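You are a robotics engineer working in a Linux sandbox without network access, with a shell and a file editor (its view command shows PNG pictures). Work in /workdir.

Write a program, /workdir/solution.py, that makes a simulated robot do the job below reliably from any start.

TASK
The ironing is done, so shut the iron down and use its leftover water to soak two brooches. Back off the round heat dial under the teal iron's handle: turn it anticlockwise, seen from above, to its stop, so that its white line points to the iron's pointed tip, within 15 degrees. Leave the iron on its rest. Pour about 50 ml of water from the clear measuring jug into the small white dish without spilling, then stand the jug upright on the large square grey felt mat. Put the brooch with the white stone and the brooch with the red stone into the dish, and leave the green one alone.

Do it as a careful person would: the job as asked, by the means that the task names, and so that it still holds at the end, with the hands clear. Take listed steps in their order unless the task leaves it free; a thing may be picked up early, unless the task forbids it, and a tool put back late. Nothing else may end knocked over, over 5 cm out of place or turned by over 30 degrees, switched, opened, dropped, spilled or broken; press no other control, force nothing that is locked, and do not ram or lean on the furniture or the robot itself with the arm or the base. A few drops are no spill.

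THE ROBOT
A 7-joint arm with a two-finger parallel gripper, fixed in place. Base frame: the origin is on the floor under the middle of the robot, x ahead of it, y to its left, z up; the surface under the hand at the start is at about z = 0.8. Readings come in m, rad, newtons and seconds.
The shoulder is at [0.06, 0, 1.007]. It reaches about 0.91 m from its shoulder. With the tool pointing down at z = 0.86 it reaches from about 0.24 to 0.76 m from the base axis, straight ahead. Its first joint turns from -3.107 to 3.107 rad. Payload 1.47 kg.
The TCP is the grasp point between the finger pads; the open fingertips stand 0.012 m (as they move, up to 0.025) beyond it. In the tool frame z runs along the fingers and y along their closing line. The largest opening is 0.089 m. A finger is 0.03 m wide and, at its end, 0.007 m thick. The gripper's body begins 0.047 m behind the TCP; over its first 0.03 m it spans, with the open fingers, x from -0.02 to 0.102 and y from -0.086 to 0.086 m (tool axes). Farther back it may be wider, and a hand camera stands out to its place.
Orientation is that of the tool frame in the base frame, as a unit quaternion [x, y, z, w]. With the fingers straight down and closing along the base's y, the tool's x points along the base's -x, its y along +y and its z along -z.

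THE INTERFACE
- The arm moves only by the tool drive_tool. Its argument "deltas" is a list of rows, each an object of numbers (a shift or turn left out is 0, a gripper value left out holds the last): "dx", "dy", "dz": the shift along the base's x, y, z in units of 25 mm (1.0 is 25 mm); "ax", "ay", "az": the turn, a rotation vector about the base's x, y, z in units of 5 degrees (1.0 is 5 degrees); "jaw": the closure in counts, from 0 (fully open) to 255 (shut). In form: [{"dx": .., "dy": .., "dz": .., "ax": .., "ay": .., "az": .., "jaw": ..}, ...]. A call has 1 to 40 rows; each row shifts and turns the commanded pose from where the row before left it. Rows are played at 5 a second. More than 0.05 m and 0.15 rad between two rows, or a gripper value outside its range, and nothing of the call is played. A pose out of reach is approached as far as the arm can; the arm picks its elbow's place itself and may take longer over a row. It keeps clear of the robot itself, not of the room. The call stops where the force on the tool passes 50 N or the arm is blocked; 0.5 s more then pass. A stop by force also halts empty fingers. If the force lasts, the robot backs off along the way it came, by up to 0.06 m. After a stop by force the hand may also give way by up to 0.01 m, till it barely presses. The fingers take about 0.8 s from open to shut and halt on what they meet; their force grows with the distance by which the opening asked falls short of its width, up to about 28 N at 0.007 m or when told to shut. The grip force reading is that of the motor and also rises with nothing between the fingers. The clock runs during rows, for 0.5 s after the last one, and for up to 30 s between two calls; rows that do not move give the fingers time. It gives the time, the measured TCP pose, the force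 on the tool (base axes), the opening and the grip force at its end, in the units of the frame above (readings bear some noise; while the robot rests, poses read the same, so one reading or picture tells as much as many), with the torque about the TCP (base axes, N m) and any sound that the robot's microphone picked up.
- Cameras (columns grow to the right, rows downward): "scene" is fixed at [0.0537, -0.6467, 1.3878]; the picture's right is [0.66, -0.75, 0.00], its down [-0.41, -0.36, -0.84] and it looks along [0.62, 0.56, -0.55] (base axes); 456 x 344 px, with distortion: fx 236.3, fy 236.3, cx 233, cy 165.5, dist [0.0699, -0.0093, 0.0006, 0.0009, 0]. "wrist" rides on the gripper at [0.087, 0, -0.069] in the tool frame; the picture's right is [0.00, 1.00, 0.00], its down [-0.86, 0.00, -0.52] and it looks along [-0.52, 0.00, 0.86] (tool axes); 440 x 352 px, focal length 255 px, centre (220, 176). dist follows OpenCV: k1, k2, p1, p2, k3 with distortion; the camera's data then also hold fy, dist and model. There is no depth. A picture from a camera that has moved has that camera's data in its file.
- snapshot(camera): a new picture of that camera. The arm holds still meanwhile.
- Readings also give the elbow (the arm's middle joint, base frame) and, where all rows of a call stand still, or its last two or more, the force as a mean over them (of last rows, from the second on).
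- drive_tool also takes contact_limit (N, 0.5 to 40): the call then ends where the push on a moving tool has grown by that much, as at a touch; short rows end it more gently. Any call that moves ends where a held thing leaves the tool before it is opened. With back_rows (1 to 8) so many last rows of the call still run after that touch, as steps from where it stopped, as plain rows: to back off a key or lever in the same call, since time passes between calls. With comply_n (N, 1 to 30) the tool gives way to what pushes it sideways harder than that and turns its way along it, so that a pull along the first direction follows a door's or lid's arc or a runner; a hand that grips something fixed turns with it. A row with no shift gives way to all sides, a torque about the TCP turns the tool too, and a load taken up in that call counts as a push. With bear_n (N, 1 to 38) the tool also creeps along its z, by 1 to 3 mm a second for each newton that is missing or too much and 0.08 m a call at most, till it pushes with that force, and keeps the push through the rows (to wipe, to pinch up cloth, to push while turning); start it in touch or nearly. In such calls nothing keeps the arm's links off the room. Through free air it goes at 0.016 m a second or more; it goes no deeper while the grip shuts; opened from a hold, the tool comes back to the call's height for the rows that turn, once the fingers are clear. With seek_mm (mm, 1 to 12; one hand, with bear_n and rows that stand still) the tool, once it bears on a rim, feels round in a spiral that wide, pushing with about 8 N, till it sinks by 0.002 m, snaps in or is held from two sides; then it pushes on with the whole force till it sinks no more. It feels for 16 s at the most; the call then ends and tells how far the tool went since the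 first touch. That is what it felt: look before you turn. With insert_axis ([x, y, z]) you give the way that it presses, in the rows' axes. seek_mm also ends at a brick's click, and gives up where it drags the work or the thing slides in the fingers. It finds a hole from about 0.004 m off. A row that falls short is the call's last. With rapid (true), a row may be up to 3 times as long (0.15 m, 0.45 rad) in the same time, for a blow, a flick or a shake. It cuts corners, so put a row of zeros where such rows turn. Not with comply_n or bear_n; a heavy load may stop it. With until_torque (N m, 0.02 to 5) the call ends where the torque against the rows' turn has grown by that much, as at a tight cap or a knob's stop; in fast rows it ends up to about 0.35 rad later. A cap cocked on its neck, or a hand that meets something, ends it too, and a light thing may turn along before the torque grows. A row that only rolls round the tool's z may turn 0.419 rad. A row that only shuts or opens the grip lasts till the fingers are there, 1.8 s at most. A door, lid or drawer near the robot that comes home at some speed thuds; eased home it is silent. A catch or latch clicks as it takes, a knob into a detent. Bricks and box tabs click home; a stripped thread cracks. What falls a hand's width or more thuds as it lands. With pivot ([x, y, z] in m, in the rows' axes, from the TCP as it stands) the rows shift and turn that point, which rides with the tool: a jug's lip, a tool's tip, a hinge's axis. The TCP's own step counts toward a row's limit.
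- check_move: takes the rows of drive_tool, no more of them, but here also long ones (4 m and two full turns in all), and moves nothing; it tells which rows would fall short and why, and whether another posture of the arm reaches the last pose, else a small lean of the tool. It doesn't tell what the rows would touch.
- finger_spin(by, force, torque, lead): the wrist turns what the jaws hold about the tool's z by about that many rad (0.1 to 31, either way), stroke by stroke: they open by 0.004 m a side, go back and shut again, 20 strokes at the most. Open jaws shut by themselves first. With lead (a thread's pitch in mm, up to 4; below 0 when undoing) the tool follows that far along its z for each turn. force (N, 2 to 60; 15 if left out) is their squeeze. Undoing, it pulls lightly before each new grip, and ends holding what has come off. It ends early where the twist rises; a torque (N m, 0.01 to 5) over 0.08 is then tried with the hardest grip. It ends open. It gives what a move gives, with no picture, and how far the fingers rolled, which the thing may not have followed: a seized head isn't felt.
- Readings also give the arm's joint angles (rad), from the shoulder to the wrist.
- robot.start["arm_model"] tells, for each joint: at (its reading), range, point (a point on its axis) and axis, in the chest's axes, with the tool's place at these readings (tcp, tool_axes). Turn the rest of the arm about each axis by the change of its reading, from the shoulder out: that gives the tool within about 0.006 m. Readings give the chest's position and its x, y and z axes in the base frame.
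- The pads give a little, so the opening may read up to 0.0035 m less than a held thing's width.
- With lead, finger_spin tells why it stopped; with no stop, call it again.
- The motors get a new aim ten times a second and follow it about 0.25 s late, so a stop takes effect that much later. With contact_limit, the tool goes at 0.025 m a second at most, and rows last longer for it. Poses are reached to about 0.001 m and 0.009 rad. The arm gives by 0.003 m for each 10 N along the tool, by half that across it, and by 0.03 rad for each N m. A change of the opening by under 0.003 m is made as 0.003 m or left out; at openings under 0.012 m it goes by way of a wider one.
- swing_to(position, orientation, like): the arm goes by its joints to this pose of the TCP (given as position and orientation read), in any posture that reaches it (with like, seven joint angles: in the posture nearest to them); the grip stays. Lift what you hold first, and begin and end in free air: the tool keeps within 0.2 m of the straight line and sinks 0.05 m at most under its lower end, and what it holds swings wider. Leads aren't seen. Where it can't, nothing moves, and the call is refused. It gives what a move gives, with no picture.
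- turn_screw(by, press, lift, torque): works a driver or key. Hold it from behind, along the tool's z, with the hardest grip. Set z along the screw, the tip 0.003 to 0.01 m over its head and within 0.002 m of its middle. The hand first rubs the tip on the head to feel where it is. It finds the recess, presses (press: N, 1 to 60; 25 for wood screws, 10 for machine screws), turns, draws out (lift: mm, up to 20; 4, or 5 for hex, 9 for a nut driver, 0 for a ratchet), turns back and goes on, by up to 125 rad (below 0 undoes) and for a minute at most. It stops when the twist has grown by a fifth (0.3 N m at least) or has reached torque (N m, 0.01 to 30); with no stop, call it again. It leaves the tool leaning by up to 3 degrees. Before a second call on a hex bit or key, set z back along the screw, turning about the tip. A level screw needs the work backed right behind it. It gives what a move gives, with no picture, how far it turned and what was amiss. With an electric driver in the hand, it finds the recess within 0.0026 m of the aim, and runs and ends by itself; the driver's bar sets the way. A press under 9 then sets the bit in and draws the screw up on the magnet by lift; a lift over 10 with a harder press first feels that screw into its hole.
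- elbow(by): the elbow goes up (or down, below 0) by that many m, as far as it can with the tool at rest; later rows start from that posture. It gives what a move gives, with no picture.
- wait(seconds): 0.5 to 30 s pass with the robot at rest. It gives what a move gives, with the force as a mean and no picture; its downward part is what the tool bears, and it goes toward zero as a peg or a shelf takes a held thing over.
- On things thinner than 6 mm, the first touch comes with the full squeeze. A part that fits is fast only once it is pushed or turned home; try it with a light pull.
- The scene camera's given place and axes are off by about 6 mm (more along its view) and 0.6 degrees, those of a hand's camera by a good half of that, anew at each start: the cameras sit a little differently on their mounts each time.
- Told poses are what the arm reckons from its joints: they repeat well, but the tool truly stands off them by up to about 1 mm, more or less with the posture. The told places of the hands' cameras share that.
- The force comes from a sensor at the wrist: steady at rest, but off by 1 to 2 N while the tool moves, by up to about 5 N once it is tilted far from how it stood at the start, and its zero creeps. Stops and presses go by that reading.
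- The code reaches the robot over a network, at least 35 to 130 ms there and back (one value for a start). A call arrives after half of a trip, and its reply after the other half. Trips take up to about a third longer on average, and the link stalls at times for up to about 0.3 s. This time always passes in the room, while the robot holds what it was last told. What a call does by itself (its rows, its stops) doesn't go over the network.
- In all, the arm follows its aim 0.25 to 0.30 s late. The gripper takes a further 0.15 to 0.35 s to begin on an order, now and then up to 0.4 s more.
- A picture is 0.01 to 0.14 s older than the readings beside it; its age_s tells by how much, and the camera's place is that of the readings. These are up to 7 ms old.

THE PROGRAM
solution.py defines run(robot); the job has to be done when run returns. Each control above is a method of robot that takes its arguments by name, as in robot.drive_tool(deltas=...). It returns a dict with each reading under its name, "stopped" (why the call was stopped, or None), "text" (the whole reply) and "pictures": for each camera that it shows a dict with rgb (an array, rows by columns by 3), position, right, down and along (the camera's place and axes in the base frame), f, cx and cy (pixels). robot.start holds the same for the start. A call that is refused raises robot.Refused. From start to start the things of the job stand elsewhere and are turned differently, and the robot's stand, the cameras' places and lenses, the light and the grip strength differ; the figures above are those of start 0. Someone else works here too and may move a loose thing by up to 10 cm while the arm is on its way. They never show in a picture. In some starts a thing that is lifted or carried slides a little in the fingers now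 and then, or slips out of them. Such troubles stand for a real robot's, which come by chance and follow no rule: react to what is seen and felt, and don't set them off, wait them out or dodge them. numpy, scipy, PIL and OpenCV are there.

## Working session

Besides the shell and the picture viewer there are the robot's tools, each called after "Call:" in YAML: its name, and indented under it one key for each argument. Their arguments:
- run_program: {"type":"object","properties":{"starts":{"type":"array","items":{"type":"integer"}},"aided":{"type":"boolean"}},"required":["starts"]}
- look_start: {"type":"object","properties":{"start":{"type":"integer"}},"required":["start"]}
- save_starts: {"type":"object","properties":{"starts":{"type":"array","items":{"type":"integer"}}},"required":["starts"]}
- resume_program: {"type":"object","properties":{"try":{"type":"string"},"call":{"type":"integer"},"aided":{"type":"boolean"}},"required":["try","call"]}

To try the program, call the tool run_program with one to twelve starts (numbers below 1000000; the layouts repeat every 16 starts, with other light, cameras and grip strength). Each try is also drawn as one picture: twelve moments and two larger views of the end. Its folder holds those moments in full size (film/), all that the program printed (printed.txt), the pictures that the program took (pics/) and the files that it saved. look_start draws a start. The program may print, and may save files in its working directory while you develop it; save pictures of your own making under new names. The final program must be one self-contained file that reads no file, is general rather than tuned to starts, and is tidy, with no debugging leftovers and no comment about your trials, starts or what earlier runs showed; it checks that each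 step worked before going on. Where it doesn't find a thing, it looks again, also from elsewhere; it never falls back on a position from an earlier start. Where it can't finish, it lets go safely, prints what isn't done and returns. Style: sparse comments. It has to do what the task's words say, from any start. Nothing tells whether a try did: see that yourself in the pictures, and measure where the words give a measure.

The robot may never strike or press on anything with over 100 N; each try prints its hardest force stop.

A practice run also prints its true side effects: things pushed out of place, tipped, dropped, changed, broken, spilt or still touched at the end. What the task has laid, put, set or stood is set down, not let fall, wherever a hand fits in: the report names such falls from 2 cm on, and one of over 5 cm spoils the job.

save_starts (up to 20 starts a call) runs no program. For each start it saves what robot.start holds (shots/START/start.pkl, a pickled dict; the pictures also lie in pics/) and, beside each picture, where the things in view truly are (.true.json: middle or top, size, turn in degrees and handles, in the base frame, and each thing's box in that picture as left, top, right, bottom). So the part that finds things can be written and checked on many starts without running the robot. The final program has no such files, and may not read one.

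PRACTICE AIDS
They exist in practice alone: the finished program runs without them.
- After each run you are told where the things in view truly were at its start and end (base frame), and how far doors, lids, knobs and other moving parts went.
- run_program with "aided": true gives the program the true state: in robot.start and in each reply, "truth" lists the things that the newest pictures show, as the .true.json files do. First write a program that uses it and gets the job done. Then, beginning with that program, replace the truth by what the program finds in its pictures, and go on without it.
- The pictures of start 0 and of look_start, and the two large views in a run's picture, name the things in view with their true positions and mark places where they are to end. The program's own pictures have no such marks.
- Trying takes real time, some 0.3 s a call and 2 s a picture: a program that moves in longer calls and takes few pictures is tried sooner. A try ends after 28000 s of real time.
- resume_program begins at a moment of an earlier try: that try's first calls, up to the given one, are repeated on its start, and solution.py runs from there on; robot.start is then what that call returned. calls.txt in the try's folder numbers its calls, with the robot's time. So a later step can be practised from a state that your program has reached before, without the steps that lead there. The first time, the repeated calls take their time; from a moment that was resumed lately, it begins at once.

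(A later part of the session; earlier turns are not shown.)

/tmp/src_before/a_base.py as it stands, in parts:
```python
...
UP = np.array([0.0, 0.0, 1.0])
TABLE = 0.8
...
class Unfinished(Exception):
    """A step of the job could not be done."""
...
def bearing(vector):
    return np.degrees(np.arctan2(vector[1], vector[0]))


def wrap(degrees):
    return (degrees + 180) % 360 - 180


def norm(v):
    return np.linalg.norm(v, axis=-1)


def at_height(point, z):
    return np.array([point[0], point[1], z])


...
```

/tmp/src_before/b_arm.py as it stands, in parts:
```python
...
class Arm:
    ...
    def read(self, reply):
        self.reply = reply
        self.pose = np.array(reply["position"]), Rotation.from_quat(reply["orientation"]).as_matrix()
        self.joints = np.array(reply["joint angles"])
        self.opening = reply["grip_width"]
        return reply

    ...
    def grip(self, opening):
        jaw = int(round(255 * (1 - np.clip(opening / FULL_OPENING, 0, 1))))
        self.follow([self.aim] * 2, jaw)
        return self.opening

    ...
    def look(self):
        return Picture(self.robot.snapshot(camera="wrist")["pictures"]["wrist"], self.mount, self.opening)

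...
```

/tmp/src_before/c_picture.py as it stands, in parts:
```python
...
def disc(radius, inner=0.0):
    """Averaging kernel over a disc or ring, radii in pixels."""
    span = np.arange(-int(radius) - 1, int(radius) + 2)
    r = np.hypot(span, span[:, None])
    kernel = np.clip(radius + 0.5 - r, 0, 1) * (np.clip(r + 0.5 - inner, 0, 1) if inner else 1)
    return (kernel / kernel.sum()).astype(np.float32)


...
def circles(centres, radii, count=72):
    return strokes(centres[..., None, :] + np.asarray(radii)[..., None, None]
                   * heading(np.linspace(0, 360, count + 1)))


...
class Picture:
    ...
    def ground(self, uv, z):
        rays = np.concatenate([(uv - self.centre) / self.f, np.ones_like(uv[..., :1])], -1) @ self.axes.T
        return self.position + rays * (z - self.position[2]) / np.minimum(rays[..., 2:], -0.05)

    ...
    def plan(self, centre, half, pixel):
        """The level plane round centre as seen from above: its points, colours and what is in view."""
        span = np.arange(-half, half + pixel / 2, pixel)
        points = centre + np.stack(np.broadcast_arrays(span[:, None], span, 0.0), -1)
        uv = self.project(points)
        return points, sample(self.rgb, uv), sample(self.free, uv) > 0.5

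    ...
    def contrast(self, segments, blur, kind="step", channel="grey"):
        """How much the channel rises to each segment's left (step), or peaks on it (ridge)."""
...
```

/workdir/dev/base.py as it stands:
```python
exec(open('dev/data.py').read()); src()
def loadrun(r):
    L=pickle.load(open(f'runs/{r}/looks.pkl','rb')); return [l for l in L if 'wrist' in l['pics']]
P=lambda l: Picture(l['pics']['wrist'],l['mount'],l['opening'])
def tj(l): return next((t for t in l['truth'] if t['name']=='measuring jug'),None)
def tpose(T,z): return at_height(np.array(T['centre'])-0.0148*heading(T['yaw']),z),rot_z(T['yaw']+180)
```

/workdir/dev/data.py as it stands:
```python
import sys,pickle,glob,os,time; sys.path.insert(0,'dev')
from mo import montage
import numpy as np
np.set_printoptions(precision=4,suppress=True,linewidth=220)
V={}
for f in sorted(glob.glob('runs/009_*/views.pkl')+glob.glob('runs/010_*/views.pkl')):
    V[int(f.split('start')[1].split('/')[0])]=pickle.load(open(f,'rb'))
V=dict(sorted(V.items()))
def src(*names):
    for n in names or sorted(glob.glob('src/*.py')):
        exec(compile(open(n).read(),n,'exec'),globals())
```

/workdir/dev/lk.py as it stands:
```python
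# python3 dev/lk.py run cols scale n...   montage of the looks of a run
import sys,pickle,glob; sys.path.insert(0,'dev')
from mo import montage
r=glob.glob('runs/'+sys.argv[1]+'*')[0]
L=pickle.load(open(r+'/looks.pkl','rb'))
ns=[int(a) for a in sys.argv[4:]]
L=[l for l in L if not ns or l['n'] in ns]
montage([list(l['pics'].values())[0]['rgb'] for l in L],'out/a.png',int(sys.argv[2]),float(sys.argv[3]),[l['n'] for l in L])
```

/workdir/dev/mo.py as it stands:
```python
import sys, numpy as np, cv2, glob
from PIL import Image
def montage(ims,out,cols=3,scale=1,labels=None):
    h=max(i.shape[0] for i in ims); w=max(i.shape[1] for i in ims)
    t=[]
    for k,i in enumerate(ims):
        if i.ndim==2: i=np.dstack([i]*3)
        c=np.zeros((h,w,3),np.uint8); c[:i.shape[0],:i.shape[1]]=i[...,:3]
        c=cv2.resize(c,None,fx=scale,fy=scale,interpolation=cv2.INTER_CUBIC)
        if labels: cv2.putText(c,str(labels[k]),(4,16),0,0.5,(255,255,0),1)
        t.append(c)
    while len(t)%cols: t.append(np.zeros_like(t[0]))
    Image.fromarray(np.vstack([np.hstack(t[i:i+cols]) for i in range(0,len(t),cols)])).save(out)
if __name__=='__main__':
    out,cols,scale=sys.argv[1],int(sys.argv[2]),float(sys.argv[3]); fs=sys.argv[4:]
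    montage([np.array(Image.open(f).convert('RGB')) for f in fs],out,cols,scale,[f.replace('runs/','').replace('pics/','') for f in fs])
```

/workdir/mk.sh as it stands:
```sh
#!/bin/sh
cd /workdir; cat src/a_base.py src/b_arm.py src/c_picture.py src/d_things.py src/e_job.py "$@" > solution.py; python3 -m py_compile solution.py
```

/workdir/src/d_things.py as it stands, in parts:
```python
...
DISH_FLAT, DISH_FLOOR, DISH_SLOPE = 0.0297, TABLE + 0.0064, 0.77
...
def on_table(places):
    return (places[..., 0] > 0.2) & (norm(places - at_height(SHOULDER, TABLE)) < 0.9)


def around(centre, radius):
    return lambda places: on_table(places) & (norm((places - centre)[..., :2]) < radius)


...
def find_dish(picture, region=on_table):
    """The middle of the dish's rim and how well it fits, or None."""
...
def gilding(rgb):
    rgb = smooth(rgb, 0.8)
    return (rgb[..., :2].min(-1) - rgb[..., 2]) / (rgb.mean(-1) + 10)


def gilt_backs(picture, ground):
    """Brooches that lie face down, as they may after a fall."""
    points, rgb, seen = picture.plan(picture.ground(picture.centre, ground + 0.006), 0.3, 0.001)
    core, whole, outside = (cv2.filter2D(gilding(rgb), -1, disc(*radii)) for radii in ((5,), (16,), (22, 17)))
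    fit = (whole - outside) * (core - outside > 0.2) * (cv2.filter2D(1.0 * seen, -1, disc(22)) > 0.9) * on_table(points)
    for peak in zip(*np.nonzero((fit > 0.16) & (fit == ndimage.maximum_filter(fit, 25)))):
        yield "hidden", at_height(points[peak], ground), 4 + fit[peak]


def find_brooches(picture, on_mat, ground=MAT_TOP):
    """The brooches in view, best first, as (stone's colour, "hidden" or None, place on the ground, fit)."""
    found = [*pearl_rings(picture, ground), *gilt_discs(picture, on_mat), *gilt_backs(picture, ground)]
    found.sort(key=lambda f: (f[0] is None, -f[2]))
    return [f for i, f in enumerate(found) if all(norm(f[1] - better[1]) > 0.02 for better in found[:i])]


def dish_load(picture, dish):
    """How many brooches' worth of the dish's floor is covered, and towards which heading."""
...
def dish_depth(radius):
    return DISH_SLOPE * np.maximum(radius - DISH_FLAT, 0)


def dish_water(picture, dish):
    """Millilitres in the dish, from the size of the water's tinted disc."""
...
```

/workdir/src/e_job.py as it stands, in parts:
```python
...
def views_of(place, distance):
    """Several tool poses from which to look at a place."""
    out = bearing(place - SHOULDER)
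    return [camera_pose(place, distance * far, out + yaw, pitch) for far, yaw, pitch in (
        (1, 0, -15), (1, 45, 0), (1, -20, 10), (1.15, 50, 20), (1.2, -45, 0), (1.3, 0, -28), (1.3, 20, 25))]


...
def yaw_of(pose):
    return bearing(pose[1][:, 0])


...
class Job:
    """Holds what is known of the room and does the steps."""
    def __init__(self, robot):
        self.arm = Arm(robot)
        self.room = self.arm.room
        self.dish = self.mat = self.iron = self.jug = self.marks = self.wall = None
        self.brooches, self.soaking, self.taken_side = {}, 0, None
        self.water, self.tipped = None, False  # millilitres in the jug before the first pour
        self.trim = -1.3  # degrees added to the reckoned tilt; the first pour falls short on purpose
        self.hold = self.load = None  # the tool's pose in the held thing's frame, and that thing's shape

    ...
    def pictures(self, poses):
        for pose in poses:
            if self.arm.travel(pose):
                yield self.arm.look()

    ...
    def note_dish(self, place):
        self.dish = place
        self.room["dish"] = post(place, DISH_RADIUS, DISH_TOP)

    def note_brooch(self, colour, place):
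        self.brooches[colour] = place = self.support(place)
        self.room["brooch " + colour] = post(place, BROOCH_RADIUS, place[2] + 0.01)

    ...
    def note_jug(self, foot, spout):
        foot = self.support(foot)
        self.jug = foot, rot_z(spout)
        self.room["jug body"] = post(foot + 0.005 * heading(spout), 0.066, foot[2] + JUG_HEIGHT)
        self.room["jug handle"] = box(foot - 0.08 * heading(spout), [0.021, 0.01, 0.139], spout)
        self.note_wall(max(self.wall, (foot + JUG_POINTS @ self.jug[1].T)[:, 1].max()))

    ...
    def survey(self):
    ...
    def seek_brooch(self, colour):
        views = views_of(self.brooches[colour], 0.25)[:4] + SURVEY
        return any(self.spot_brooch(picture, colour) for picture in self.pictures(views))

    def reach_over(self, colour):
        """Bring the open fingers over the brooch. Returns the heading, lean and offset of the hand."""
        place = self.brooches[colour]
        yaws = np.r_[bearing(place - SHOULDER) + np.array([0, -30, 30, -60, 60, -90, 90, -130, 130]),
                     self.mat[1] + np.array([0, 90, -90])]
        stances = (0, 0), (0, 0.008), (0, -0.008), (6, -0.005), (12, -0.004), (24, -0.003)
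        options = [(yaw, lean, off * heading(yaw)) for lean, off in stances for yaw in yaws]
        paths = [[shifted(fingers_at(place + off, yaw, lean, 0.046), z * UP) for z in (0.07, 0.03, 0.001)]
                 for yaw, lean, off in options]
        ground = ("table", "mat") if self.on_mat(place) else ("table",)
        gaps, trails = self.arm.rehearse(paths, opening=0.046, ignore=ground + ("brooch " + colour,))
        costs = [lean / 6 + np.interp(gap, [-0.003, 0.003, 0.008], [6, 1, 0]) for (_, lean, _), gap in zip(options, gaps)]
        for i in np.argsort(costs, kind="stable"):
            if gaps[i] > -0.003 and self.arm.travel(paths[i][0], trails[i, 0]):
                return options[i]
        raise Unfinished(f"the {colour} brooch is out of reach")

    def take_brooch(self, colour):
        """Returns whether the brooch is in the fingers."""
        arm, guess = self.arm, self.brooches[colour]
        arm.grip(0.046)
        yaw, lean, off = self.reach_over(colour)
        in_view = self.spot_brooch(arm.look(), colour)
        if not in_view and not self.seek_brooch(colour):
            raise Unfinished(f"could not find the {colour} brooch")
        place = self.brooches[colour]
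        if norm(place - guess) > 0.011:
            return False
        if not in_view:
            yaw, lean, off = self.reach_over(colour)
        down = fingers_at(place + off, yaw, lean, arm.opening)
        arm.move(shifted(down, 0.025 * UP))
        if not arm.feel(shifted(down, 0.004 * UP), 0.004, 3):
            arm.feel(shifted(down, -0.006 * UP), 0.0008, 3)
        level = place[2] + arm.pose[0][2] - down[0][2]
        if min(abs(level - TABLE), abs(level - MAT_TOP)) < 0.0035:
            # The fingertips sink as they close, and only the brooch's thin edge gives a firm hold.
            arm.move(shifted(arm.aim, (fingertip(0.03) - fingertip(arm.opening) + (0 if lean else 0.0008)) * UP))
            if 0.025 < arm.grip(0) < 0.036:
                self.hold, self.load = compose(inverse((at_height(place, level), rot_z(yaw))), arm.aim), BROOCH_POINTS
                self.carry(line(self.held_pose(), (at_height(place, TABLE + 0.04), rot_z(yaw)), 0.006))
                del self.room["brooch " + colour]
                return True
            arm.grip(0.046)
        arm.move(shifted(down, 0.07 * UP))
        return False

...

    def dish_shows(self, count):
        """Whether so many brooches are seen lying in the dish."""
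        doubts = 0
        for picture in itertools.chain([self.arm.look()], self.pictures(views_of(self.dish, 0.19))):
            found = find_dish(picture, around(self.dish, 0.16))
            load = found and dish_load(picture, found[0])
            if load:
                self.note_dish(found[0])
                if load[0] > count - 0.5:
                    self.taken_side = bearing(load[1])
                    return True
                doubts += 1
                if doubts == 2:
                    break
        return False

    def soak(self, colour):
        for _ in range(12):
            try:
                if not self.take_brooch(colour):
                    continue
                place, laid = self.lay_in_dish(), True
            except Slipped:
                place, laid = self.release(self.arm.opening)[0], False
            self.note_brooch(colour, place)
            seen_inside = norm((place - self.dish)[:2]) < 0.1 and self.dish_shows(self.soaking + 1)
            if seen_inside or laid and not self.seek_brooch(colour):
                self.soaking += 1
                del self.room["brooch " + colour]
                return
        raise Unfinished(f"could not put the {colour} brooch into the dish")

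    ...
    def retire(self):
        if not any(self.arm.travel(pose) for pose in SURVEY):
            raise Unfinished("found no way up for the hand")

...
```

```bash
cd /workdir; python3 - <<'E'
p='src/d_things.py'; s=open(p).read()
old=s[s.index('def gilt_backs('):s.index('def find_brooches(')]
new='''def gilt_backs(picture, ground):
    """Brooches that lie face down, as they may after a fall."""
    points, rgb, seen = picture.plan(picture.ground(picture.centre, ground + 0.006), 0.3, 0.001)
    gold, core, edge = gilding(rgb), disc(5), disc(24, 20)
    gilt = np.float32(seen & on_table(points) & (gold > np.median(gilding(picture.rgb)) + 0.17))
    fit = cv2.filter2D(gilt, -1, disc(16)) - 2 * cv2.filter2D(gilt, -1, edge)
    fit *= cv2.filter2D(gold, -1, core) - cv2.filter2D(gold, -1, edge) > 0.18
    fit *= (cv2.filter2D(gilt, -1, core) > 0.7) & (cv2.filter2D(np.float32(seen), -1, edge) > 0.7)
    for peak in zip(*np.nonzero((fit > 0.45) & (fit == ndimage.maximum_filter(fit, 25)))):
        yield "hidden", at_height(points[peak], ground), 4 + fit[peak]


'''
s=s.replace(old,new).replace('+ THR))','+ 0.04))')
open(p,'w').write(s)
p='src/e_job.py'; s=open(p).read()
old=s[s.index('    def dish_shows(self, count):'):s.index('    def soak(')]
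new='''    def dish_shows(self, count):
        """Whether so many brooches are seen lying in the dish."""
        for picture in itertools.chain([self.arm.look()], itertools.islice(self.pictures(views_of(self.dish, 0.19)), 2)):
            found = find_dish(picture, around(self.dish, 0.16))
            if found is not None:
                self.note_dish(found[0])
                load, side = dish_load(picture, self.dish)
                if load > count - 0.45:
                    self.taken_side = side
                    return True
        return False

'''
s=s.replace(old,new)
open(p,'w').write(s)
E
cat > /tmp/t4.py <<'E'
exec(open('dev/base.py').read())
T={'80':(0.265,-0.121),'85':(0.333,0.237),'87':(0.396,0.105)}; good={}
for d in sorted(glob.glob('runs/019_*')+glob.glob('runs/020_*')):
    for l in loadrun(d[5:]):
        f=list(gilt_backs(P(l),TABLE))
        for x in f[:2]:
            if d[-2:] in T and norm(x[1][:2]-T[d[-2:]])<0.02: good.setdefault(d[-2:],{})[l['n']]=round(float(x[2]),2)
            else: print(d[5:],l['n'],x[1][:2],round(float(x[2]),2))
print(good)
E
python3 /tmp/t4.py | tail -30
```

```text
020_start90 46 [0.4699 0.4816] 4.59
{'80': {167: 4.97, 169: 4.87, 171: 4.95, 200: 4.85, 202: 4.88, 212: 4.89, 216: 4.96, 228: 4.79, 234: 4.82, 236: 4.71, 238: 4.75, 261: 4.68, 263: 4.78, 273: 4.71}, '85': {128: 4.95, 130: 4.92, 132: 4.88, 134: 4.95, 136: 4.99, 138: 4.96, 140: 4.99, 142: 4.99, 148: 4.99, 156: 4.85, 176: 4.92, 178: 4.51, 182: 4.95, 184: 4.8, 186: 4.78, 188: 4.99}, '87': {143: 5.0, 145: 4.99, 147: 4.99, 149: 4.97, 151: 4.99, 157: 5.0, 161: 4.46, 165: 5.0}}
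```

```bash
cd /workdir; python3 - <<'E'
p='src/e_job.py'; s=open(p).read()
s=s.replace('''        self.brooches, self.soaking, self.taken_side = {}, 0, None
''','''        self.brooches, self.soaking, self.taken_side, self.tried_yaws = {}, 0, None, []
''')
s=s.replace('''        costs = [lean / 6 + np.interp(gap, [-0.003, 0.003, 0.008], [6, 1, 0]) for (_, lean, _), gap in zip(options, gaps)]
''','''        costs = np.interp(gaps, [-0.003, 0.003, 0.008], [6, 1, 0])
        costs += [lean / 6 + sum(abs(wrap(yaw - tried)) < 10 for tried in self.tried_yaws) for yaw, lean, _ in options]
''')
s=s.replace('''            if 0.025 < arm.grip(0) < 0.036:
''','''            self.tried_yaws.append(yaw)
            if 0.025 < arm.grip(0) < 0.036:
''')
s=s.replace('''    def soak(self, colour):
''','''    def soak(self, colour):
        self.tried_yaws = []
''')
open(p,'w').write(s)
E
cat > dev/resume.py <<'E'


def _run(robot):
    import glob
    at = np.array(robot.start["position"])
    name, n, colour, soaking = ("020_start87", 140, "red", 1) if at[1] < 0.15 else ("020_start85", 127, "white", 0)
    start, replies = _pickle.load(open(f"/workdir/runs/{name}/replies.pkl", "rb"))
    now = robot.start
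    robot.start = start

    class Rep:
        Refused = robot.Refused
        def __init__(self):
            self.start, self.i = start, 0
        def __getattr__(self, k):
            def call(**kw):
                self.i += 1
                r = replies[self.i - 1]
                assert r[0] == k, (r[0], k, self.i)
                if r[2] is None:
                    raise self.Refused("x")
                return r[2]
            return call
    job = Job(Rep())
    job.survey()
    look = [l for l in _pickle.load(open(f"/workdir/runs/{name}/looks.pkl", "rb")) if l["n"] > n][0]
    job.arm.robot = robot
    job.arm.read(now)
    job.arm.aim = job.arm.pose
    job.note_dish(look["dish"])
    job.note_jug(look["jug"][0], yaw_of(look["jug"]))
    job.soaking = soaking
    job.taken_side = bearing(np.array([0.258, 0.095, 0]) - look["dish"]) if soaking else None
    if soaking:
        job.note_brooch("white", np.array([0.258, 0.095, 0]))
        del job.room["brooch white"]
    job.note_brooch(colour, np.array([0.4085, 0.1057, 0]) if soaking else np.array([0.3112, 0.2343, 0]))
    if not soaking:
        print(job.dish_shows(1))
    job.soak(colour)
    if not soaking:
        job.soak("red")
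    job.retire()
E
./mk.sh dev/wrap.py dev/resume.py; sed -n '138,143p' runs/020_start87/calls.txt | cut -c1-150;  sed -n '125,130p' runs/020_start85/calls.txt | cut -c1-150
```

```text
138 262.7 s wait
139 263.7 s drive_tool
140 266.2 s drive_tool
141 267.9 s drive_tool
142 270.3 s swing_to
143 270.3 s snapshot
125 259.1 s wait
126 260.2 s drive_tool
127 262.9 s drive_tool
128 263.0 s snapshot
129 266.0 s swing_to
130 266.1 s snapshot
```

Call:
resume_program:
  try: "020_start85"
  call: 127
  aided: true

```text
start 85: the program ran to its end; ended at 279 s after 6 calls; force stops 0; side effects: none; picture: runs/021_start85/film.png
truly, at the start (base frame, m): iron heat dial middle [0.665, 0.24, 0.885], turned to 170.0 degrees (shut 0.0, open 270.0); measuring jug middle [0.613, 0.42, 0.872], turned -81.0 degrees; trinket dish middle [0.266, 0.257, 0.812], turned -125.0 degrees; pressing mat top [0.735, -0.16, 0.811], turned -90.0 degrees; hijab brooch middle [0.705, 0.04, 0.817], turned -90.0 degrees; hijab brooch middle [0.535, 0.06, 0.817], turned -90.0 degrees; pressing mat middle [0.735, -0.16, 0.806], turned -90.0 degrees
truly, at the end (base frame, m): iron heat dial middle [0.664, 0.239, 0.885], turned to 0.6 degrees (shut 0.0, open 270.0); measuring jug middle [0.579, -0.265, 0.884], turned -121.0 degrees; trinket dish middle [0.266, 0.257, 0.812], turned -125.0 degrees; pressing mat top [0.735, -0.16, 0.811], turned -90.0 degrees; hijab brooch middle [0.333, 0.237, 0.805], turned 153.0 degrees; hijab brooch middle [0.535, 0.06, 0.817], turned -90.0 degrees; iron rest middle [0.65, 0.24, 0.803], turned -90.0 degrees; iron middle [0.65, 0.239, 0.882], turned 0.0 degrees
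truly, parts that move: iron heat dial turns from 0 (shut) to 270 (open) degrees: 170 at the start, -0 to 171.9 on the way, 0.6 at the end
False
~~~~^^^^^^^^
  File "solution.py", line 1666, in g
    r = f(*a, **k)
  File "solution.py", line 1578, in soak
    if not self.take_brooch(colour):
           ~~~~~~~~~~~~~~~~^^^^^^^^
  File "solution.py", line 1666, in g
    r = f(*a, **k)
  File "solution.py", line 1514, in take_brooch
    yaw, lean, off = self.reach_over(colour)
                     ~~~~~~~~~~~~~~~^^^^^^^^
  File "solution.py", line 1666, in g
    r = f(*a, **k)
  File "solution.py", line 1508, in reach_over
    raise Unfinished(f"the {colour} brooch is out of reach")
<run_path>.Unfinished: the white brooch is out of reach

calls 6 time 278.6 poured None
```

Call:
resume_program:
  try: "020_start87"
  call: 140
  aided: true

```text
start 87: the program ran to its end; ended at 312 s after 22 calls; force stops 0; side effects: none; picture: runs/022_start87/film.png
truly, at the start (base frame, m): iron heat dial middle [0.665, 0.24, 0.885], turned to 170.0 degrees (shut 0.0, open 270.0); measuring jug middle [0.458, 0.443, 0.872], turned -141.0 degrees; trinket dish middle [0.257, 0.109, 0.812], turned -173.0 degrees; pressing mat top [0.717, -0.126, 0.811], turned -90.0 degrees; hijab brooch middle [0.517, 0.094, 0.817], turned -90.0 degrees
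truly, at the end (base frame, m): iron heat dial middle [0.664, 0.239, 0.885], turned to 0.4 degrees (shut 0.0, open 270.0); measuring jug middle [0.566, -0.23, 0.884], turned -107.0 degrees; trinket dish middle [0.257, 0.109, 0.812], turned -174.0 degrees; pressing mat top [0.717, -0.126, 0.811], turned -90.0 degrees; iron middle [0.649, 0.239, 0.882], turned 0.0 degrees
truly, parts that move: iron heat dial turns from 0 (shut) to 270 (open) degrees: 170 at the start, 0 to 170.2 on the way, 0.4 at the end; left table drawer slides from 0 (shut) to 300 (open) mm: 0 at the start, 0 to 0 on the way, 0 at the end; middle table drawer slides from 0 (shut) to 300 (open) mm: 0 at the start, 0 to 0 on the way, 0 at the end
calls 22 time 311.9 poured None
```

```bash
cd /workdir; python3 - <<'E'
p='src/e_job.py'; s=open(p).read()
old=s[s.index('            seen_inside = '):s.index('        raise Unfinished(f"could not put the {colour}')]
new='''            if not self.dish_shows(self.soaking + 1):
                if self.seek_brooch(colour):
                    continue
                if not laid:
                    break
            self.soaking += 1
            del self.room["brooch " + colour]
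            return
'''
s=s.replace(old,new)
open(p,'w').write(s)
E
sed -i '/if not soaking:\n        print/d' dev/resume.py; python3 - <<'E'
p='/workdir/dev/resume.py'; s=open(p).read()
s=s.replace("print(job.dish_shows(1))","print(job.dish_shows(1), job.seek_brooch(colour))")
open(p,'w').write(s)
E
./mk.sh dev/wrap.py dev/resume.py; grep -v "travel\|way_to" runs/022_start87/log.txt | tail -32 | cut -c1-170
```

```text
  3   279  < take_brooch = False [0.4s]
  3   279  > take_brooch red
  4   280     drive_tool 2 [0.4082 0.1061 0.8932] F [ 0.37 -0.4  -0.71] T [0.07 0.05 0.01] w=0.046 0.2  
  4   280   > reach_over red
  5   281   < reach_over = (17.33, 0, [0. 0. 0.]) [0.1s]
  6   281   - find_brooches <pic 6> fn 0.8 = ((hidden, [0.3948 0.1039 0.8   ], 4.964)) [0.3s]
  7   283     drive_tool 4 [0.3952 0.1036 0.848 ] F [ 0.1  0.  -0.5] T [0.01 0.01 0.  ] w=0.046 0.0  
  8   285     drive_tool 6 [0.3952 0.1039 0.8273] F [ 0.1  0.1 -0.6] T [-0.02  0.02  0.  ] w=0.0465 0.1  
  9   287     drive_tool 13 [0.3953 0.1039 0.8234] F [ 0.1 -0.4 -0.2] T [0.05 0.02 0.01] w=0.0465 0.0 stopped in row 7: the force on the tool changed by as much as was as
 10   288     drive_tool 2 [0.3952 0.1035 0.8256] F [ 0.  -0.3 -0.9] T [ 0.06 -0.01  0.  ] w=0.0465 0.0  
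 11   289     drive_tool 2 [0.3952 0.1035 0.8256] F [ 0.07 -0.41 -0.83] T [0.06 0.02 0.  ] w=0.0315 27.9  
 12   292     drive_tool 10 [0.3949 0.1041 0.8653] F [-0.3  0.3 -0.9] T [-0.03 -0.04  0.  ] w=0.0315 28.2  
 12   292  < take_brooch = True [0.4s]
 12   292  > lay_in_dish
 12   292   > face_dish fn fn
 14   300      drive_tool 36 [0.2584 0.1113 0.8685] F [ 0.1 -0.2 -0.7] T [ 0.03  0.03 -0.01] w=0.0315 27.8  
 15   300      TRUTH: brooch [0.256 0.111 0.848] yaw=-94.0 tilt=172
 15   300    - find_dish <pic 15> fn = ([0.256  0.1094 0.824 ], 1.803) [0.1s]
 15   300   < face_dish = <pic 15> [0.2s]
 16   301     drive_tool 2 [0.2564 0.1266 0.8633] F [ 0.  -0.7 -0.6] T [ 0.1   0.03 -0.02] w=0.0315 28.6  
 17   304     drive_tool 13 [0.2566 0.1267 0.8402] F [-0.4 -0.6 -0.1] T [ 0.06 -0.01  0.  ] w=0.0315 27.8 stopped in row 13: the force on the tool changed by as much as w
 18   305     drive_tool 2 [0.2564 0.1265 0.8424] F [ 0.  -0.2 -0.6] T [0.04 0.02 0.  ] w=0.0315 27.9  
 19   307     drive_tool 2 [0.2564 0.1265 0.8424] F [-0.12 -0.35 -0.55] T [ 0.04  0.05 -0.01] w=0.0387 0.0  
 20   310     drive_tool 10 [0.2661 0.1312 0.9164] F [ 0.1 -0.4 -0.5] T [ 0.06  0.02 -0.02] w=0.0387 0.0  
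 20   310  < lay_in_dish = [0.2533 0.1243 0.8172] [0.2s]
 20   310  > dish_shows 2
 21   310     TRUTH: dish [0.257 0.109 0.812] yaw=-174.0 tilt=0
 21   310   - find_dish <pic 21> fn = ([0.2562 0.1095 0.824 ], 2.084) [0.1s]
 21   310  < dish_shows = True [0.1s]
 21   310 < soak = None [1.1s]
 21   310 > retire
 22   312 < retire = None [0.0s]
```

Call:
resume_program:
  try: "020_start85"
  call: 127
  aided: true

```text
start 85: the program ran to its end; ended at 344 s after 42 calls; force stops 0; side effects: none; picture: runs/023_start85/film.png
truly, at the start (base frame, m): iron heat dial middle [0.665, 0.24, 0.885], turned to 170.0 degrees (shut 0.0, open 270.0); measuring jug middle [0.613, 0.42, 0.872], turned -81.0 degrees; trinket dish middle [0.266, 0.257, 0.812], turned -125.0 degrees; pressing mat top [0.735, -0.16, 0.811], turned -90.0 degrees; hijab brooch middle [0.705, 0.04, 0.817], turned -90.0 degrees; hijab brooch middle [0.535, 0.06, 0.817], turned -90.0 degrees; pressing mat middle [0.735, -0.16, 0.806], turned -90.0 degrees
truly, at the end (base frame, m): iron heat dial middle [0.664, 0.239, 0.885], turned to 0.6 degrees (shut 0.0, open 270.0); measuring jug middle [0.579, -0.265, 0.884], turned -121.0 degrees; trinket dish middle [0.268, 0.257, 0.812], turned -128.0 degrees; pressing mat top [0.735, -0.16, 0.811], turned -90.0 degrees; iron middle [0.65, 0.239, 0.882], turned 0.0 degrees
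truly, parts that move: iron heat dial turns from 0 (shut) to 270 (open) degrees: 170 at the start, 0.6 to 170 on the way, 0.6 at the end
False True
calls 42 time 344.4 poured None
```

```bash
cd /workdir; grep -v "travel\|way_to" runs/023_start85/log.txt | tail -75 | head -42 | cut -c1-150; python3 dev/lk.py 023_start85 4 1
```

```text
  0     0  - find_brooches <pic 8> fn = ((red, [0.5362 0.0583 0.812 ], 1.714)) [0.3s]
  0     0  - find_brooches <pic 10> fn = () [0.3s]
  0     0  - find_brooches <pic 12> fn = ((red, [0.5353 0.0559 0.812 ], 1.991)) [0.3s]
  0     0  - find_brooches <pic 14> fn = ((red, [0.5353 0.058  0.812 ], 3.58), (green, [ 0.7673 -0.2252  0.812 ], 3.571), (white, [0.7059 0.0359 0.812
  0     0 < survey = None [8.1s]
  0     0 > dish_shows 1
  1     0    TRUTH: dial [0.664 0.239 0.885] now=0.6; jug [ 0.579 -0.265  0.884] yaw=-121.0 tilt=0; dish [0.266 0.257 0.812] yaw=-125.0 tilt=0; brooch
  1     0  - find_dish <pic 1> fn = ([0.2672 0.2559 0.824 ], 2.468) [0.1s]
  3   274  - find_dish <pic 3> fn = ([0.2679 0.2564 0.824 ], 1.872) [0.1s]
  5   277  - find_dish <pic 5> fn = ([0.2674 0.2564 0.824 ], 1.914) [0.1s]
  5   277 < dish_shows = False [0.3s]
  5   277 > seek_brooch white
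  7   280  - find_brooches <pic 7> fn 0.8 = ((hidden, [0.335  0.2353 0.8   ], 4.985)) [0.2s]
  7   280 < seek_brooch = True [0.2s]
  7   280 > soak white
  7   280  > take_brooch white
  8   282     drive_tool 2 [0.3116 0.2347 0.951 ] F [-0.75 -1.43  0.11] T [ 0.19 -0.12  0.02] w=0.0464 0.1  
  8   282   > reach_over white
  9   284   < reach_over = (-19.45, 0, [ 0.0075 -0.0027 -0.    ]) [0.1s]
 10   284   - find_brooches <pic 10> fn 0.8 = ((hidden, [0.3344 0.2356 0.8   ], 4.995)) [0.2s]
 11   286     drive_tool 4 [0.342 0.233 0.848] F [0.  0.2 0.3] T [-0.03  0.    0.01] w=0.0464 0.1  
 12   288     drive_tool 6 [0.3419 0.2328 0.8274] F [ 0.2 -0.1  0.3] T [0.02 0.03 0.  ] w=0.0464 0.0  
 13   290     drive_tool 13 [0.3425 0.2334 0.8236] F [-0.1  0.1  0.6] T [-0.03  0.01  0.01] w=0.0464 0.0 stopped in row 8: the force on the tool chang
 14   291     drive_tool 2 [0.3421 0.2333 0.826 ] F [0.2 0.3 0.3] T [-0.05  0.02  0.01] w=0.0464 0.0  
 15   293     drive_tool 2 [0.3422 0.2334 0.8261] F [0.15 0.31 0.37] T [-0.06  0.02  0.01] w=0.0312 20.9  
 16   296     drive_tool 10 [0.3421 0.2332 0.8656] F [0.2 0.4 0.1] T [-0.05  0.02  0.  ] w=0.0312 20.2  
 16   296  < take_brooch = True [0.4s]
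 16   296  > lay_in_dish
 16   296   > face_dish fn fn
 18   302      drive_tool 30 [0.2717 0.2634 0.8687] F [ 0.2   0.28 -0.31] T [-0.03  0.03  0.  ] w=0.0312 20.9  
 19   302      TRUTH: brooch [0.265 0.257 0.848] yaw=-136.0 tilt=179
 19   302    - find_dish <pic 19> fn = ([0.2682 0.2567 0.824 ], 1.412) [0.1s]
 19   302   < face_dish = <pic 19> [0.2s]
 20   304     drive_tool 2 [0.2625 0.2522 0.8637] F [0.  0.  0.1] T [0.01 0.   0.01] w=0.0312 20.7  
 21   307     drive_tool 13 [0.2629 0.2518 0.8392] F [-0.1  0.1 -0.3] T [-0.01 -0.01  0.  ] w=0.0312 21.1  
 22   309     drive_tool 2 [0.2629 0.2517 0.8392] F [-0.07  0.11 -0.11] T [-0.01 -0.01  0.  ] w=0.0384 0.0  
 23   311     drive_tool 10 [0.2633 0.2517 0.9137] F [0.2 0.1 0.2] T [-0.02  0.04  0.01] w=0.0384 0.0  
 23   311  < lay_in_dish = [0.2581 0.2449 0.8137] [0.2s]
 23   311  > dish_shows 1
 24   311     TRUTH: brooch [0.257 0.245 0.813] yaw=-131.0 tilt=180
 24   311   - find_dish <pic 24> fn = ([0.2681 0.2564 0.824 ], 1.919) [0.1s]
 24   311  < dish_shows = True [0.1s]
```

View /workdir/out/a.png

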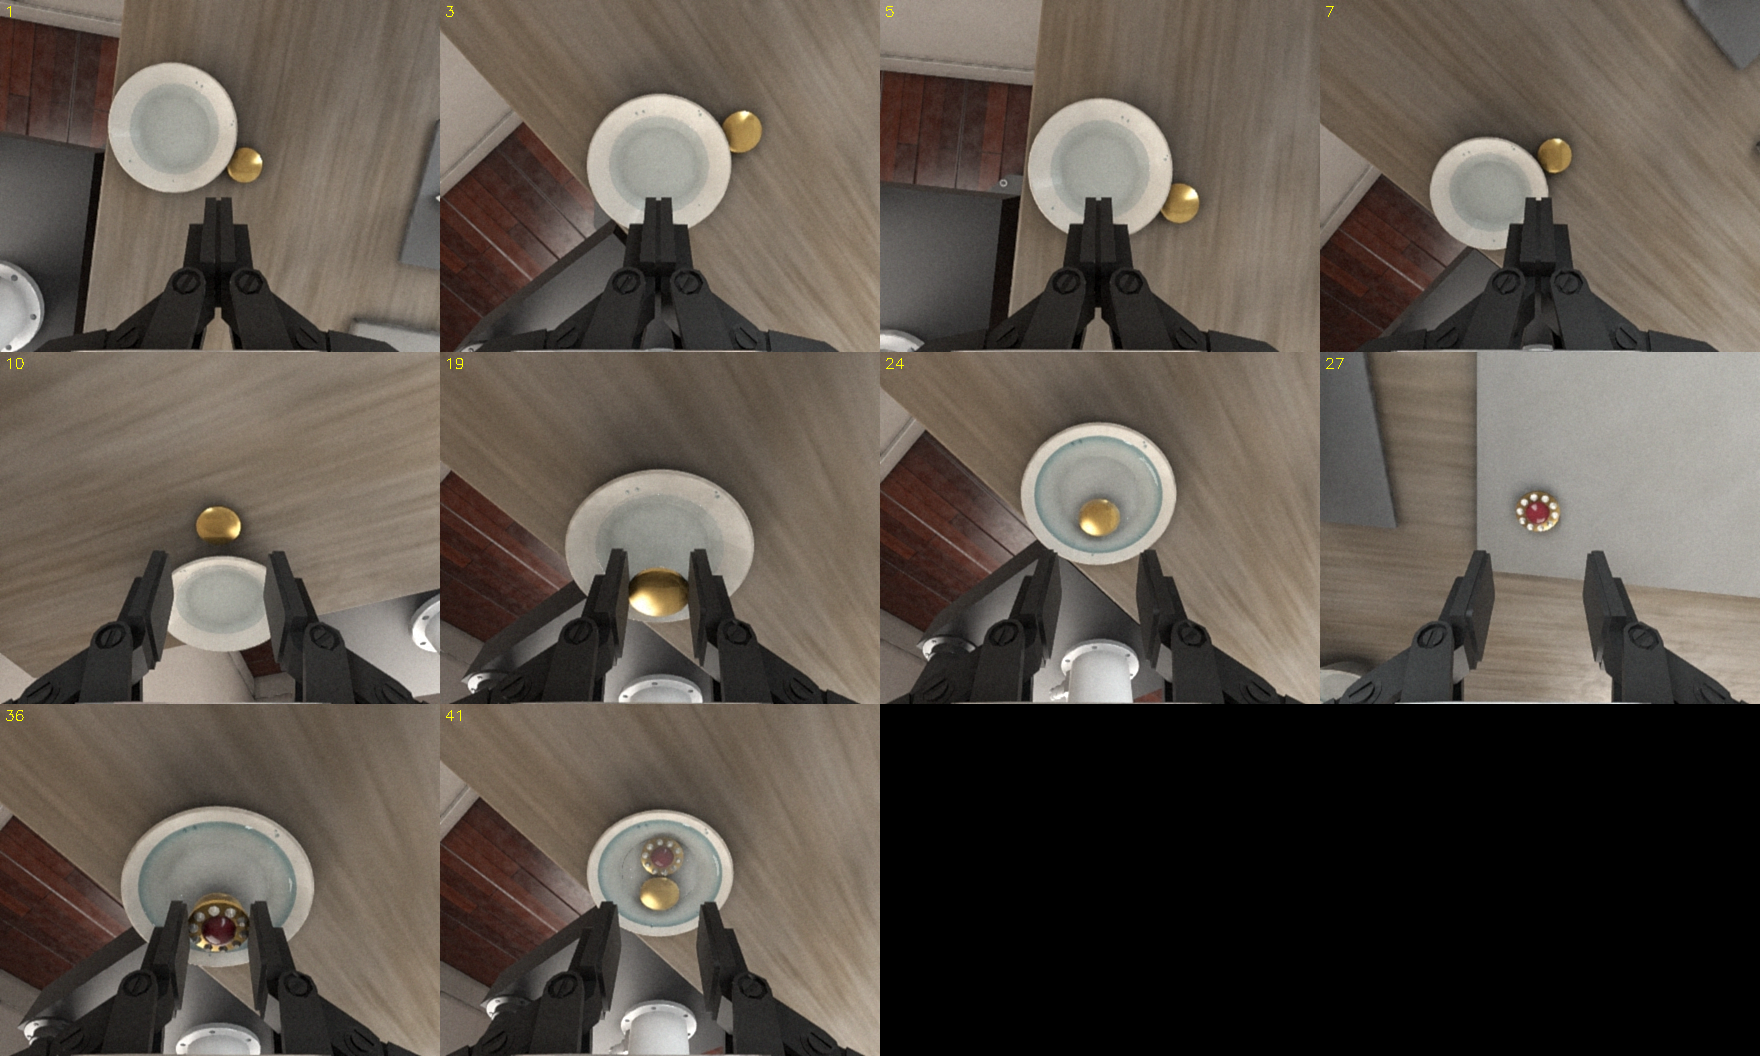

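```bash
cd /workdir; cat > /tmp/t6.py <<'E'
exec(open('dev/base.py').read())
import re
for r,ns in (('023_start85',(1,3,5,7,19,24,36,41)),('019_start73',(142,160)),('016_start16',(128,145)),('020_start85',(128,130))):
    for l in loadrun(r):
        if l['n'] in ns:
            p=P(l); d=find_dish(p)
            if d:
                radii = np.arange(0.02, 0.0525, 0.0001)
                rings = circles(at_height(d[0], DISH_FLOOR) + dish_depth(radii)[:, None] * UP, radii, 120)
                seen = p.seen(rings[:, :, 0])
                fit = p.contrast(rings, 1.0, channel="teal").sum(1) / np.maximum(seen.sum(1), 30)
                print(r,l['n'],round(dish_water(p,d[0]),1),radii[fit.argmax()].round(4),fit.max().round(2))
E
python3 /tmp/t6.py; grep -h "poured" runs/01[6-9]*/printed.txt runs/020*/printed.txt | sed 's/.*poured//' | tr '\n' ' '
```

```text
023_start85 1 0.0 0.0398 0.58
023_start85 3 0.0 0.0398 0.6
023_start85 5 0.0 0.0401 0.59
023_start85 7 0.0 0.0396 0.57
023_start85 19 0.0 0.0228 0.42
023_start85 24 60.5 0.0466 1.65
023_start85 36 61.0 0.0467 1.09
023_start85 41 66.4 0.0477 1.56
019_start73 142 40.3 0.0424 1.21
019_start73 160 70.3 0.0484 2.46
016_start16 128 67.5 0.0479 1.92
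016_start16 145 49.5 0.0444 1.03
020_start85 128 44.3 0.0433 1.24
020_start85 130 45.7 0.0436 1.18
 [48]  [32, 53]  [38, 54]  [34, 51]  [83]  [43, 54]  [32, 46]  [28, 49]  [36, 50]  [37, 52]  [25, 51]  [34, 56]  [41, 55]  [30, 54]  [34, 49]  [39, 57]  [33, 53]  [46]  [38, 48]  [44, 44, 56]  [41, 53]  [39, 57]  [56]  [39, 46]  [16]  [12, 31, 49]  [22, 45]  [34, 51]  [39, 48]  [26, 48]  [30, 30, 36, 45]  [36, 49]  [32, 45]  [25, 24, 33, 44, 45]  [23, 39, 46]  None  [28, 29, 47]  [30, 29, 51]  [38, 57]  [20, 32, 33, 53]  [46]  [32, 48]  [0, 27, 41, 58]  [27, 27, 45, 51]  [24, 24, 46]  [41, 13, 26, 37, 53]  [27, 27, 41, 42, 47]  [21, 21, 47]  [15, 39, 45]  [32, 47]  [33, 43, 47]  None  [47]  [27, 45]  [41, 51]  [45]  [32, 41, 48]  [27, 52]  [35, 52]  [51] 
```

```bash
cd /workdir; f=$(grep -l "41, 13, 26" runs/*/printed.txt); d=$(dirname $f); echo $d; grep "dish_water\|water \|tip \|lift_jug" $d/log.txt | cut -c1-160; python3 dev/lk.py ${d#runs/} 3 1.4 $(grep -o "dish_water <pic [0-9]*" $d/log.txt | grep -o "[0-9]*$")
```

```text
runs/019_start78
 53   107    - jug_water (<pic 51>, <pic 53>) ([0.603  0.4633 0.8   ], R(x>81,z[0. 0. 1.])) = 354 [0.0s]
 59   118   > lift_jug <pic 59>
 64   125    - jug_water (<pic 59>) ([0.603  0.4633 0.8   ], R(x>81,z[0. 0. 1.])) = 332.3 [0.0s]
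 64   125   < lift_jug = True [0.4s]
 68   139   > tip 57.89
 80   164   < tip = 57.51 [2.0s]
 81   164   - dish_water <pic 81> [0.3562 0.2881 0.824 ] = 0 [0.0s]
 81   164   - jug_water (<pic 81>) ([0.4169 0.1839 0.8457], R(x>0,z[0. 0. 1.])) = 312.5 [0.0s]
 81   164   water 354 trim -1.3 overlap 0.04995
 81   164   > tip 57.76
 93   189   < tip = 57.81 [1.9s]
 94   189   - dish_water <pic 94> [0.3561 0.2883 0.824 ] = 13.45 [0.0s]
 94   189   - jug_water (<pic 94>) ([0.4173 0.1836 0.8452], R(x>0,z[0. 0. 1.])) = 319.1 [0.0s]
 94   189   water 354 trim -1.43 overlap 0.04906
 94   189   > tip 58.06
108   216   < tip = 57.94 [2.3s]
109   216   - dish_water <pic 109> [0.3559 0.2881 0.824 ] = 25.97 [0.0s]
109   216   - jug_water (<pic 109>) ([0.4164 0.1838 0.8464], R(x>0,z[0.01 0.   1.  ])) = 307.5 [0.0s]
109   216   water 354 trim -1.13 overlap 0.0495
109   216   > tip 58.9
123   242   < tip = 58.91 [2.1s]
124   242   - dish_water <pic 124> [0.3561 0.2883 0.824 ] = 36.51 [0.0s]
124   242   - jug_water (<pic 124>) ([0.4165 0.1834 0.8468], R(x>0,z[0. 0. 1.])) = 292.8 [0.0s]
124   242   water 354 trim -0.2905 overlap 0.04817
124   242   > tip 59.39
138   268   < tip = 59.74 [2.1s]
139   268   - dish_water <pic 139> [0.3562 0.2883 0.824 ] = 52.84 [0.0s]
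139   268   - jug_water (<pic 139>) ([0.4166 0.1833 0.8471], R(x>0,z[0. 0. 1.])) = 281.3 [0.0s]
139   268   water 354 trim 0.199 overlap 0.04811
```

View /workdir/out/a.png

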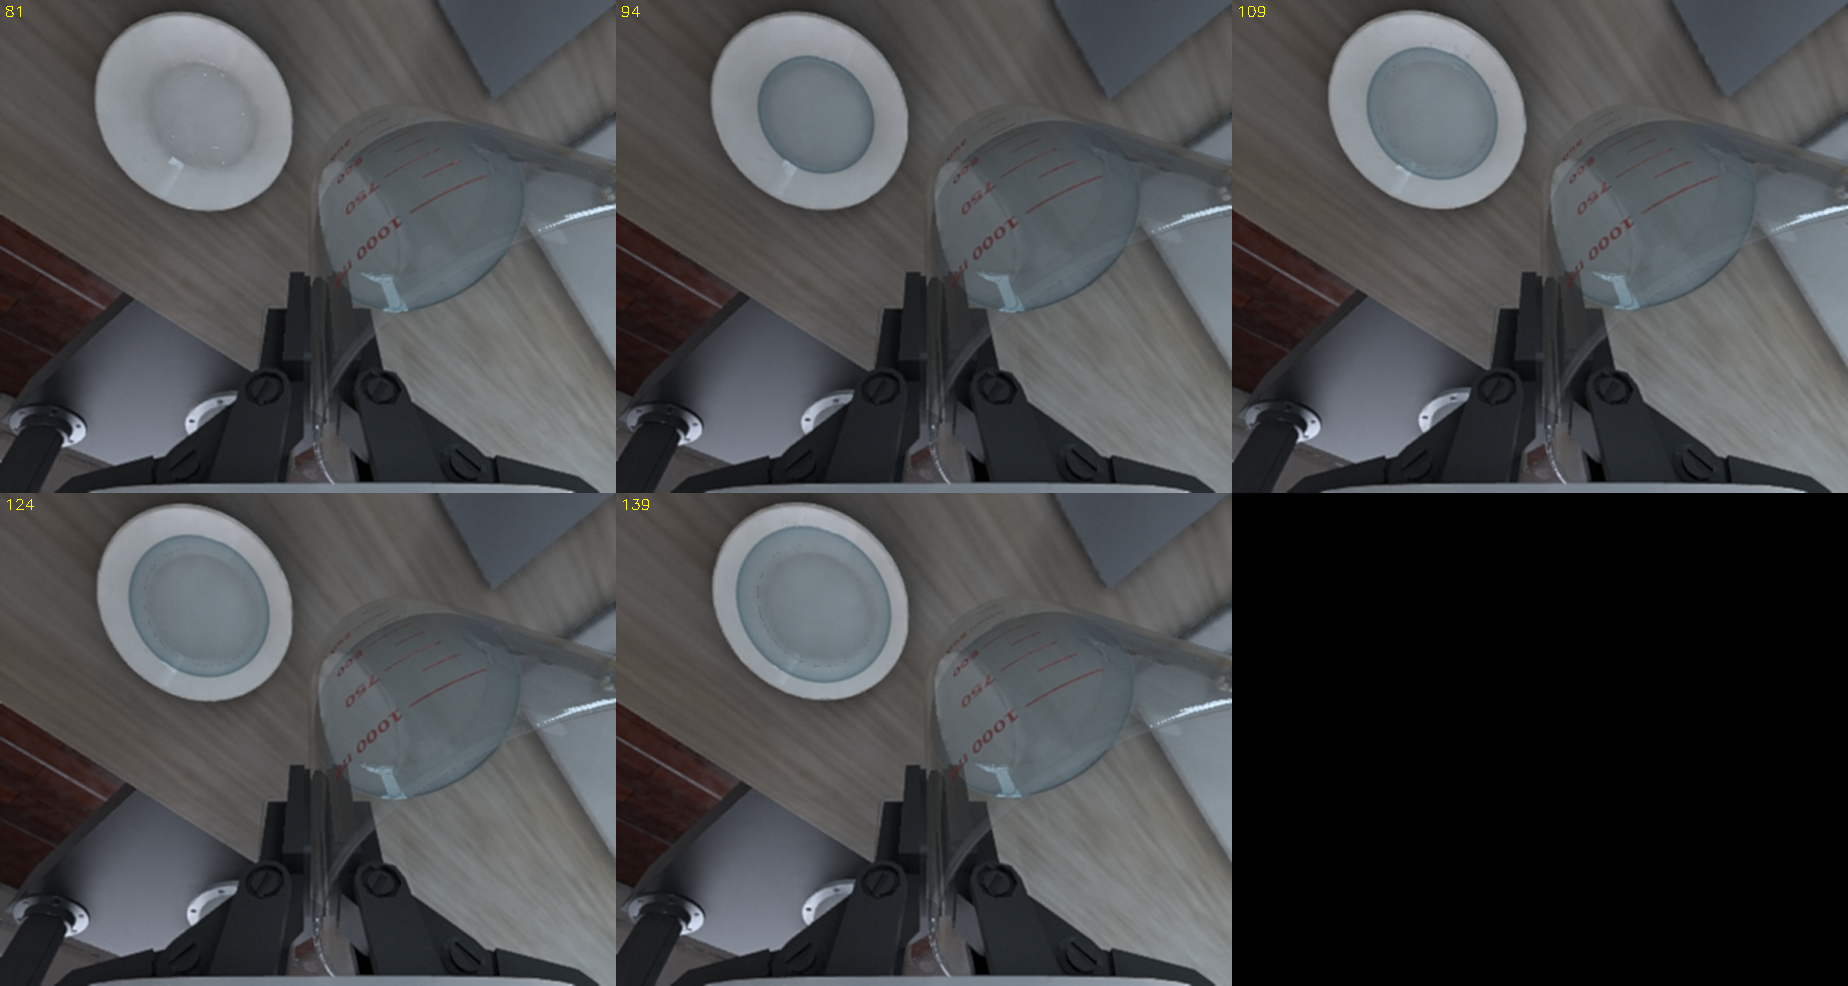

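```bash
cd /workdir; ./mk.sh; awk 'length>120{print FILENAME":"FNR": "$0}' src/*.py; python3 - <<'E'
import re,ast
s=open('solution.py').read(); t=ast.parse(s)
names=set()
for n in ast.walk(t):
    if isinstance(n,(ast.FunctionDef,ast.ClassDef)): names.add(n.name)
    if isinstance(n,ast.Name) and isinstance(n.ctx,ast.Store): names.add(n.id)
    if isinstance(n,ast.Attribute) and isinstance(n.ctx,ast.Store): names.add(n.attr)
print([n for n in names if len(re.findall(r'\b'+n+r'\b',s))<2])
for f in ast.walk(t):
    if isinstance(f,ast.FunctionDef):
        st={n.id for n in ast.walk(f) if isinstance(n,ast.Name) and isinstance(n.ctx,ast.Store)}|{a.arg for a in f.args.args}
        ld={n.id for n in ast.walk(f) if isinstance(n,ast.Name) and isinstance(n.ctx,ast.Load)}
        if st-ld-{'_','self'}: print(f.name,st-ld)
E
grep -n "#" solution.py | grep -v "# ---"
```

```text
src/c_picture.py:67:                                            ((-0.002, 0.002), (0.01, 0.002), (-0.003, -0.07), (0.036, -0.06))]) @ self.tool.T)
src/e_job.py:153:             find({"white", "red", "green"}, lambda picture: [(f[0], f[1:]) for f in find_brooches(picture, self.on_mat)])
src/e_job.py:496:         spots = CENTRE + np.array([(x, y, 0) for x in np.arange(-0.12, 0.16, 0.03) for y in np.arange(-0.2, 0.37, 0.03)])
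src/e_job.py:698:         for picture in itertools.chain([self.arm.look()], itertools.islice(self.pictures(views_of(self.dish, 0.19)), 2)):
[]
782:# How far the jug may be off its expected pose: roll, sag and twist at the pinch and spin about
783:# its axis in degrees; shift outwards and upwards in millimetres.
818:        x = x / 2  # a change of under a pixel is partly grain
939:        self.water, self.tipped = None, False  # millilitres in the jug before the first pour
940:        self.trim = -1.3  # degrees added to the reckoned tilt; the first pour falls short on purpose
941:        self.hold = self.load = None  # the tool's pose in the held thing's frame, and that thing's shape
1089:        # The gap under the handle is narrow, so its floor is found by touch.
1097:        # The torque reading drifts as the hand turns; only a short stroke can feel for the stop finely.
1529:            # The fingertips sink as they close, and only the brooch's thin edge gives a firm hold.
```

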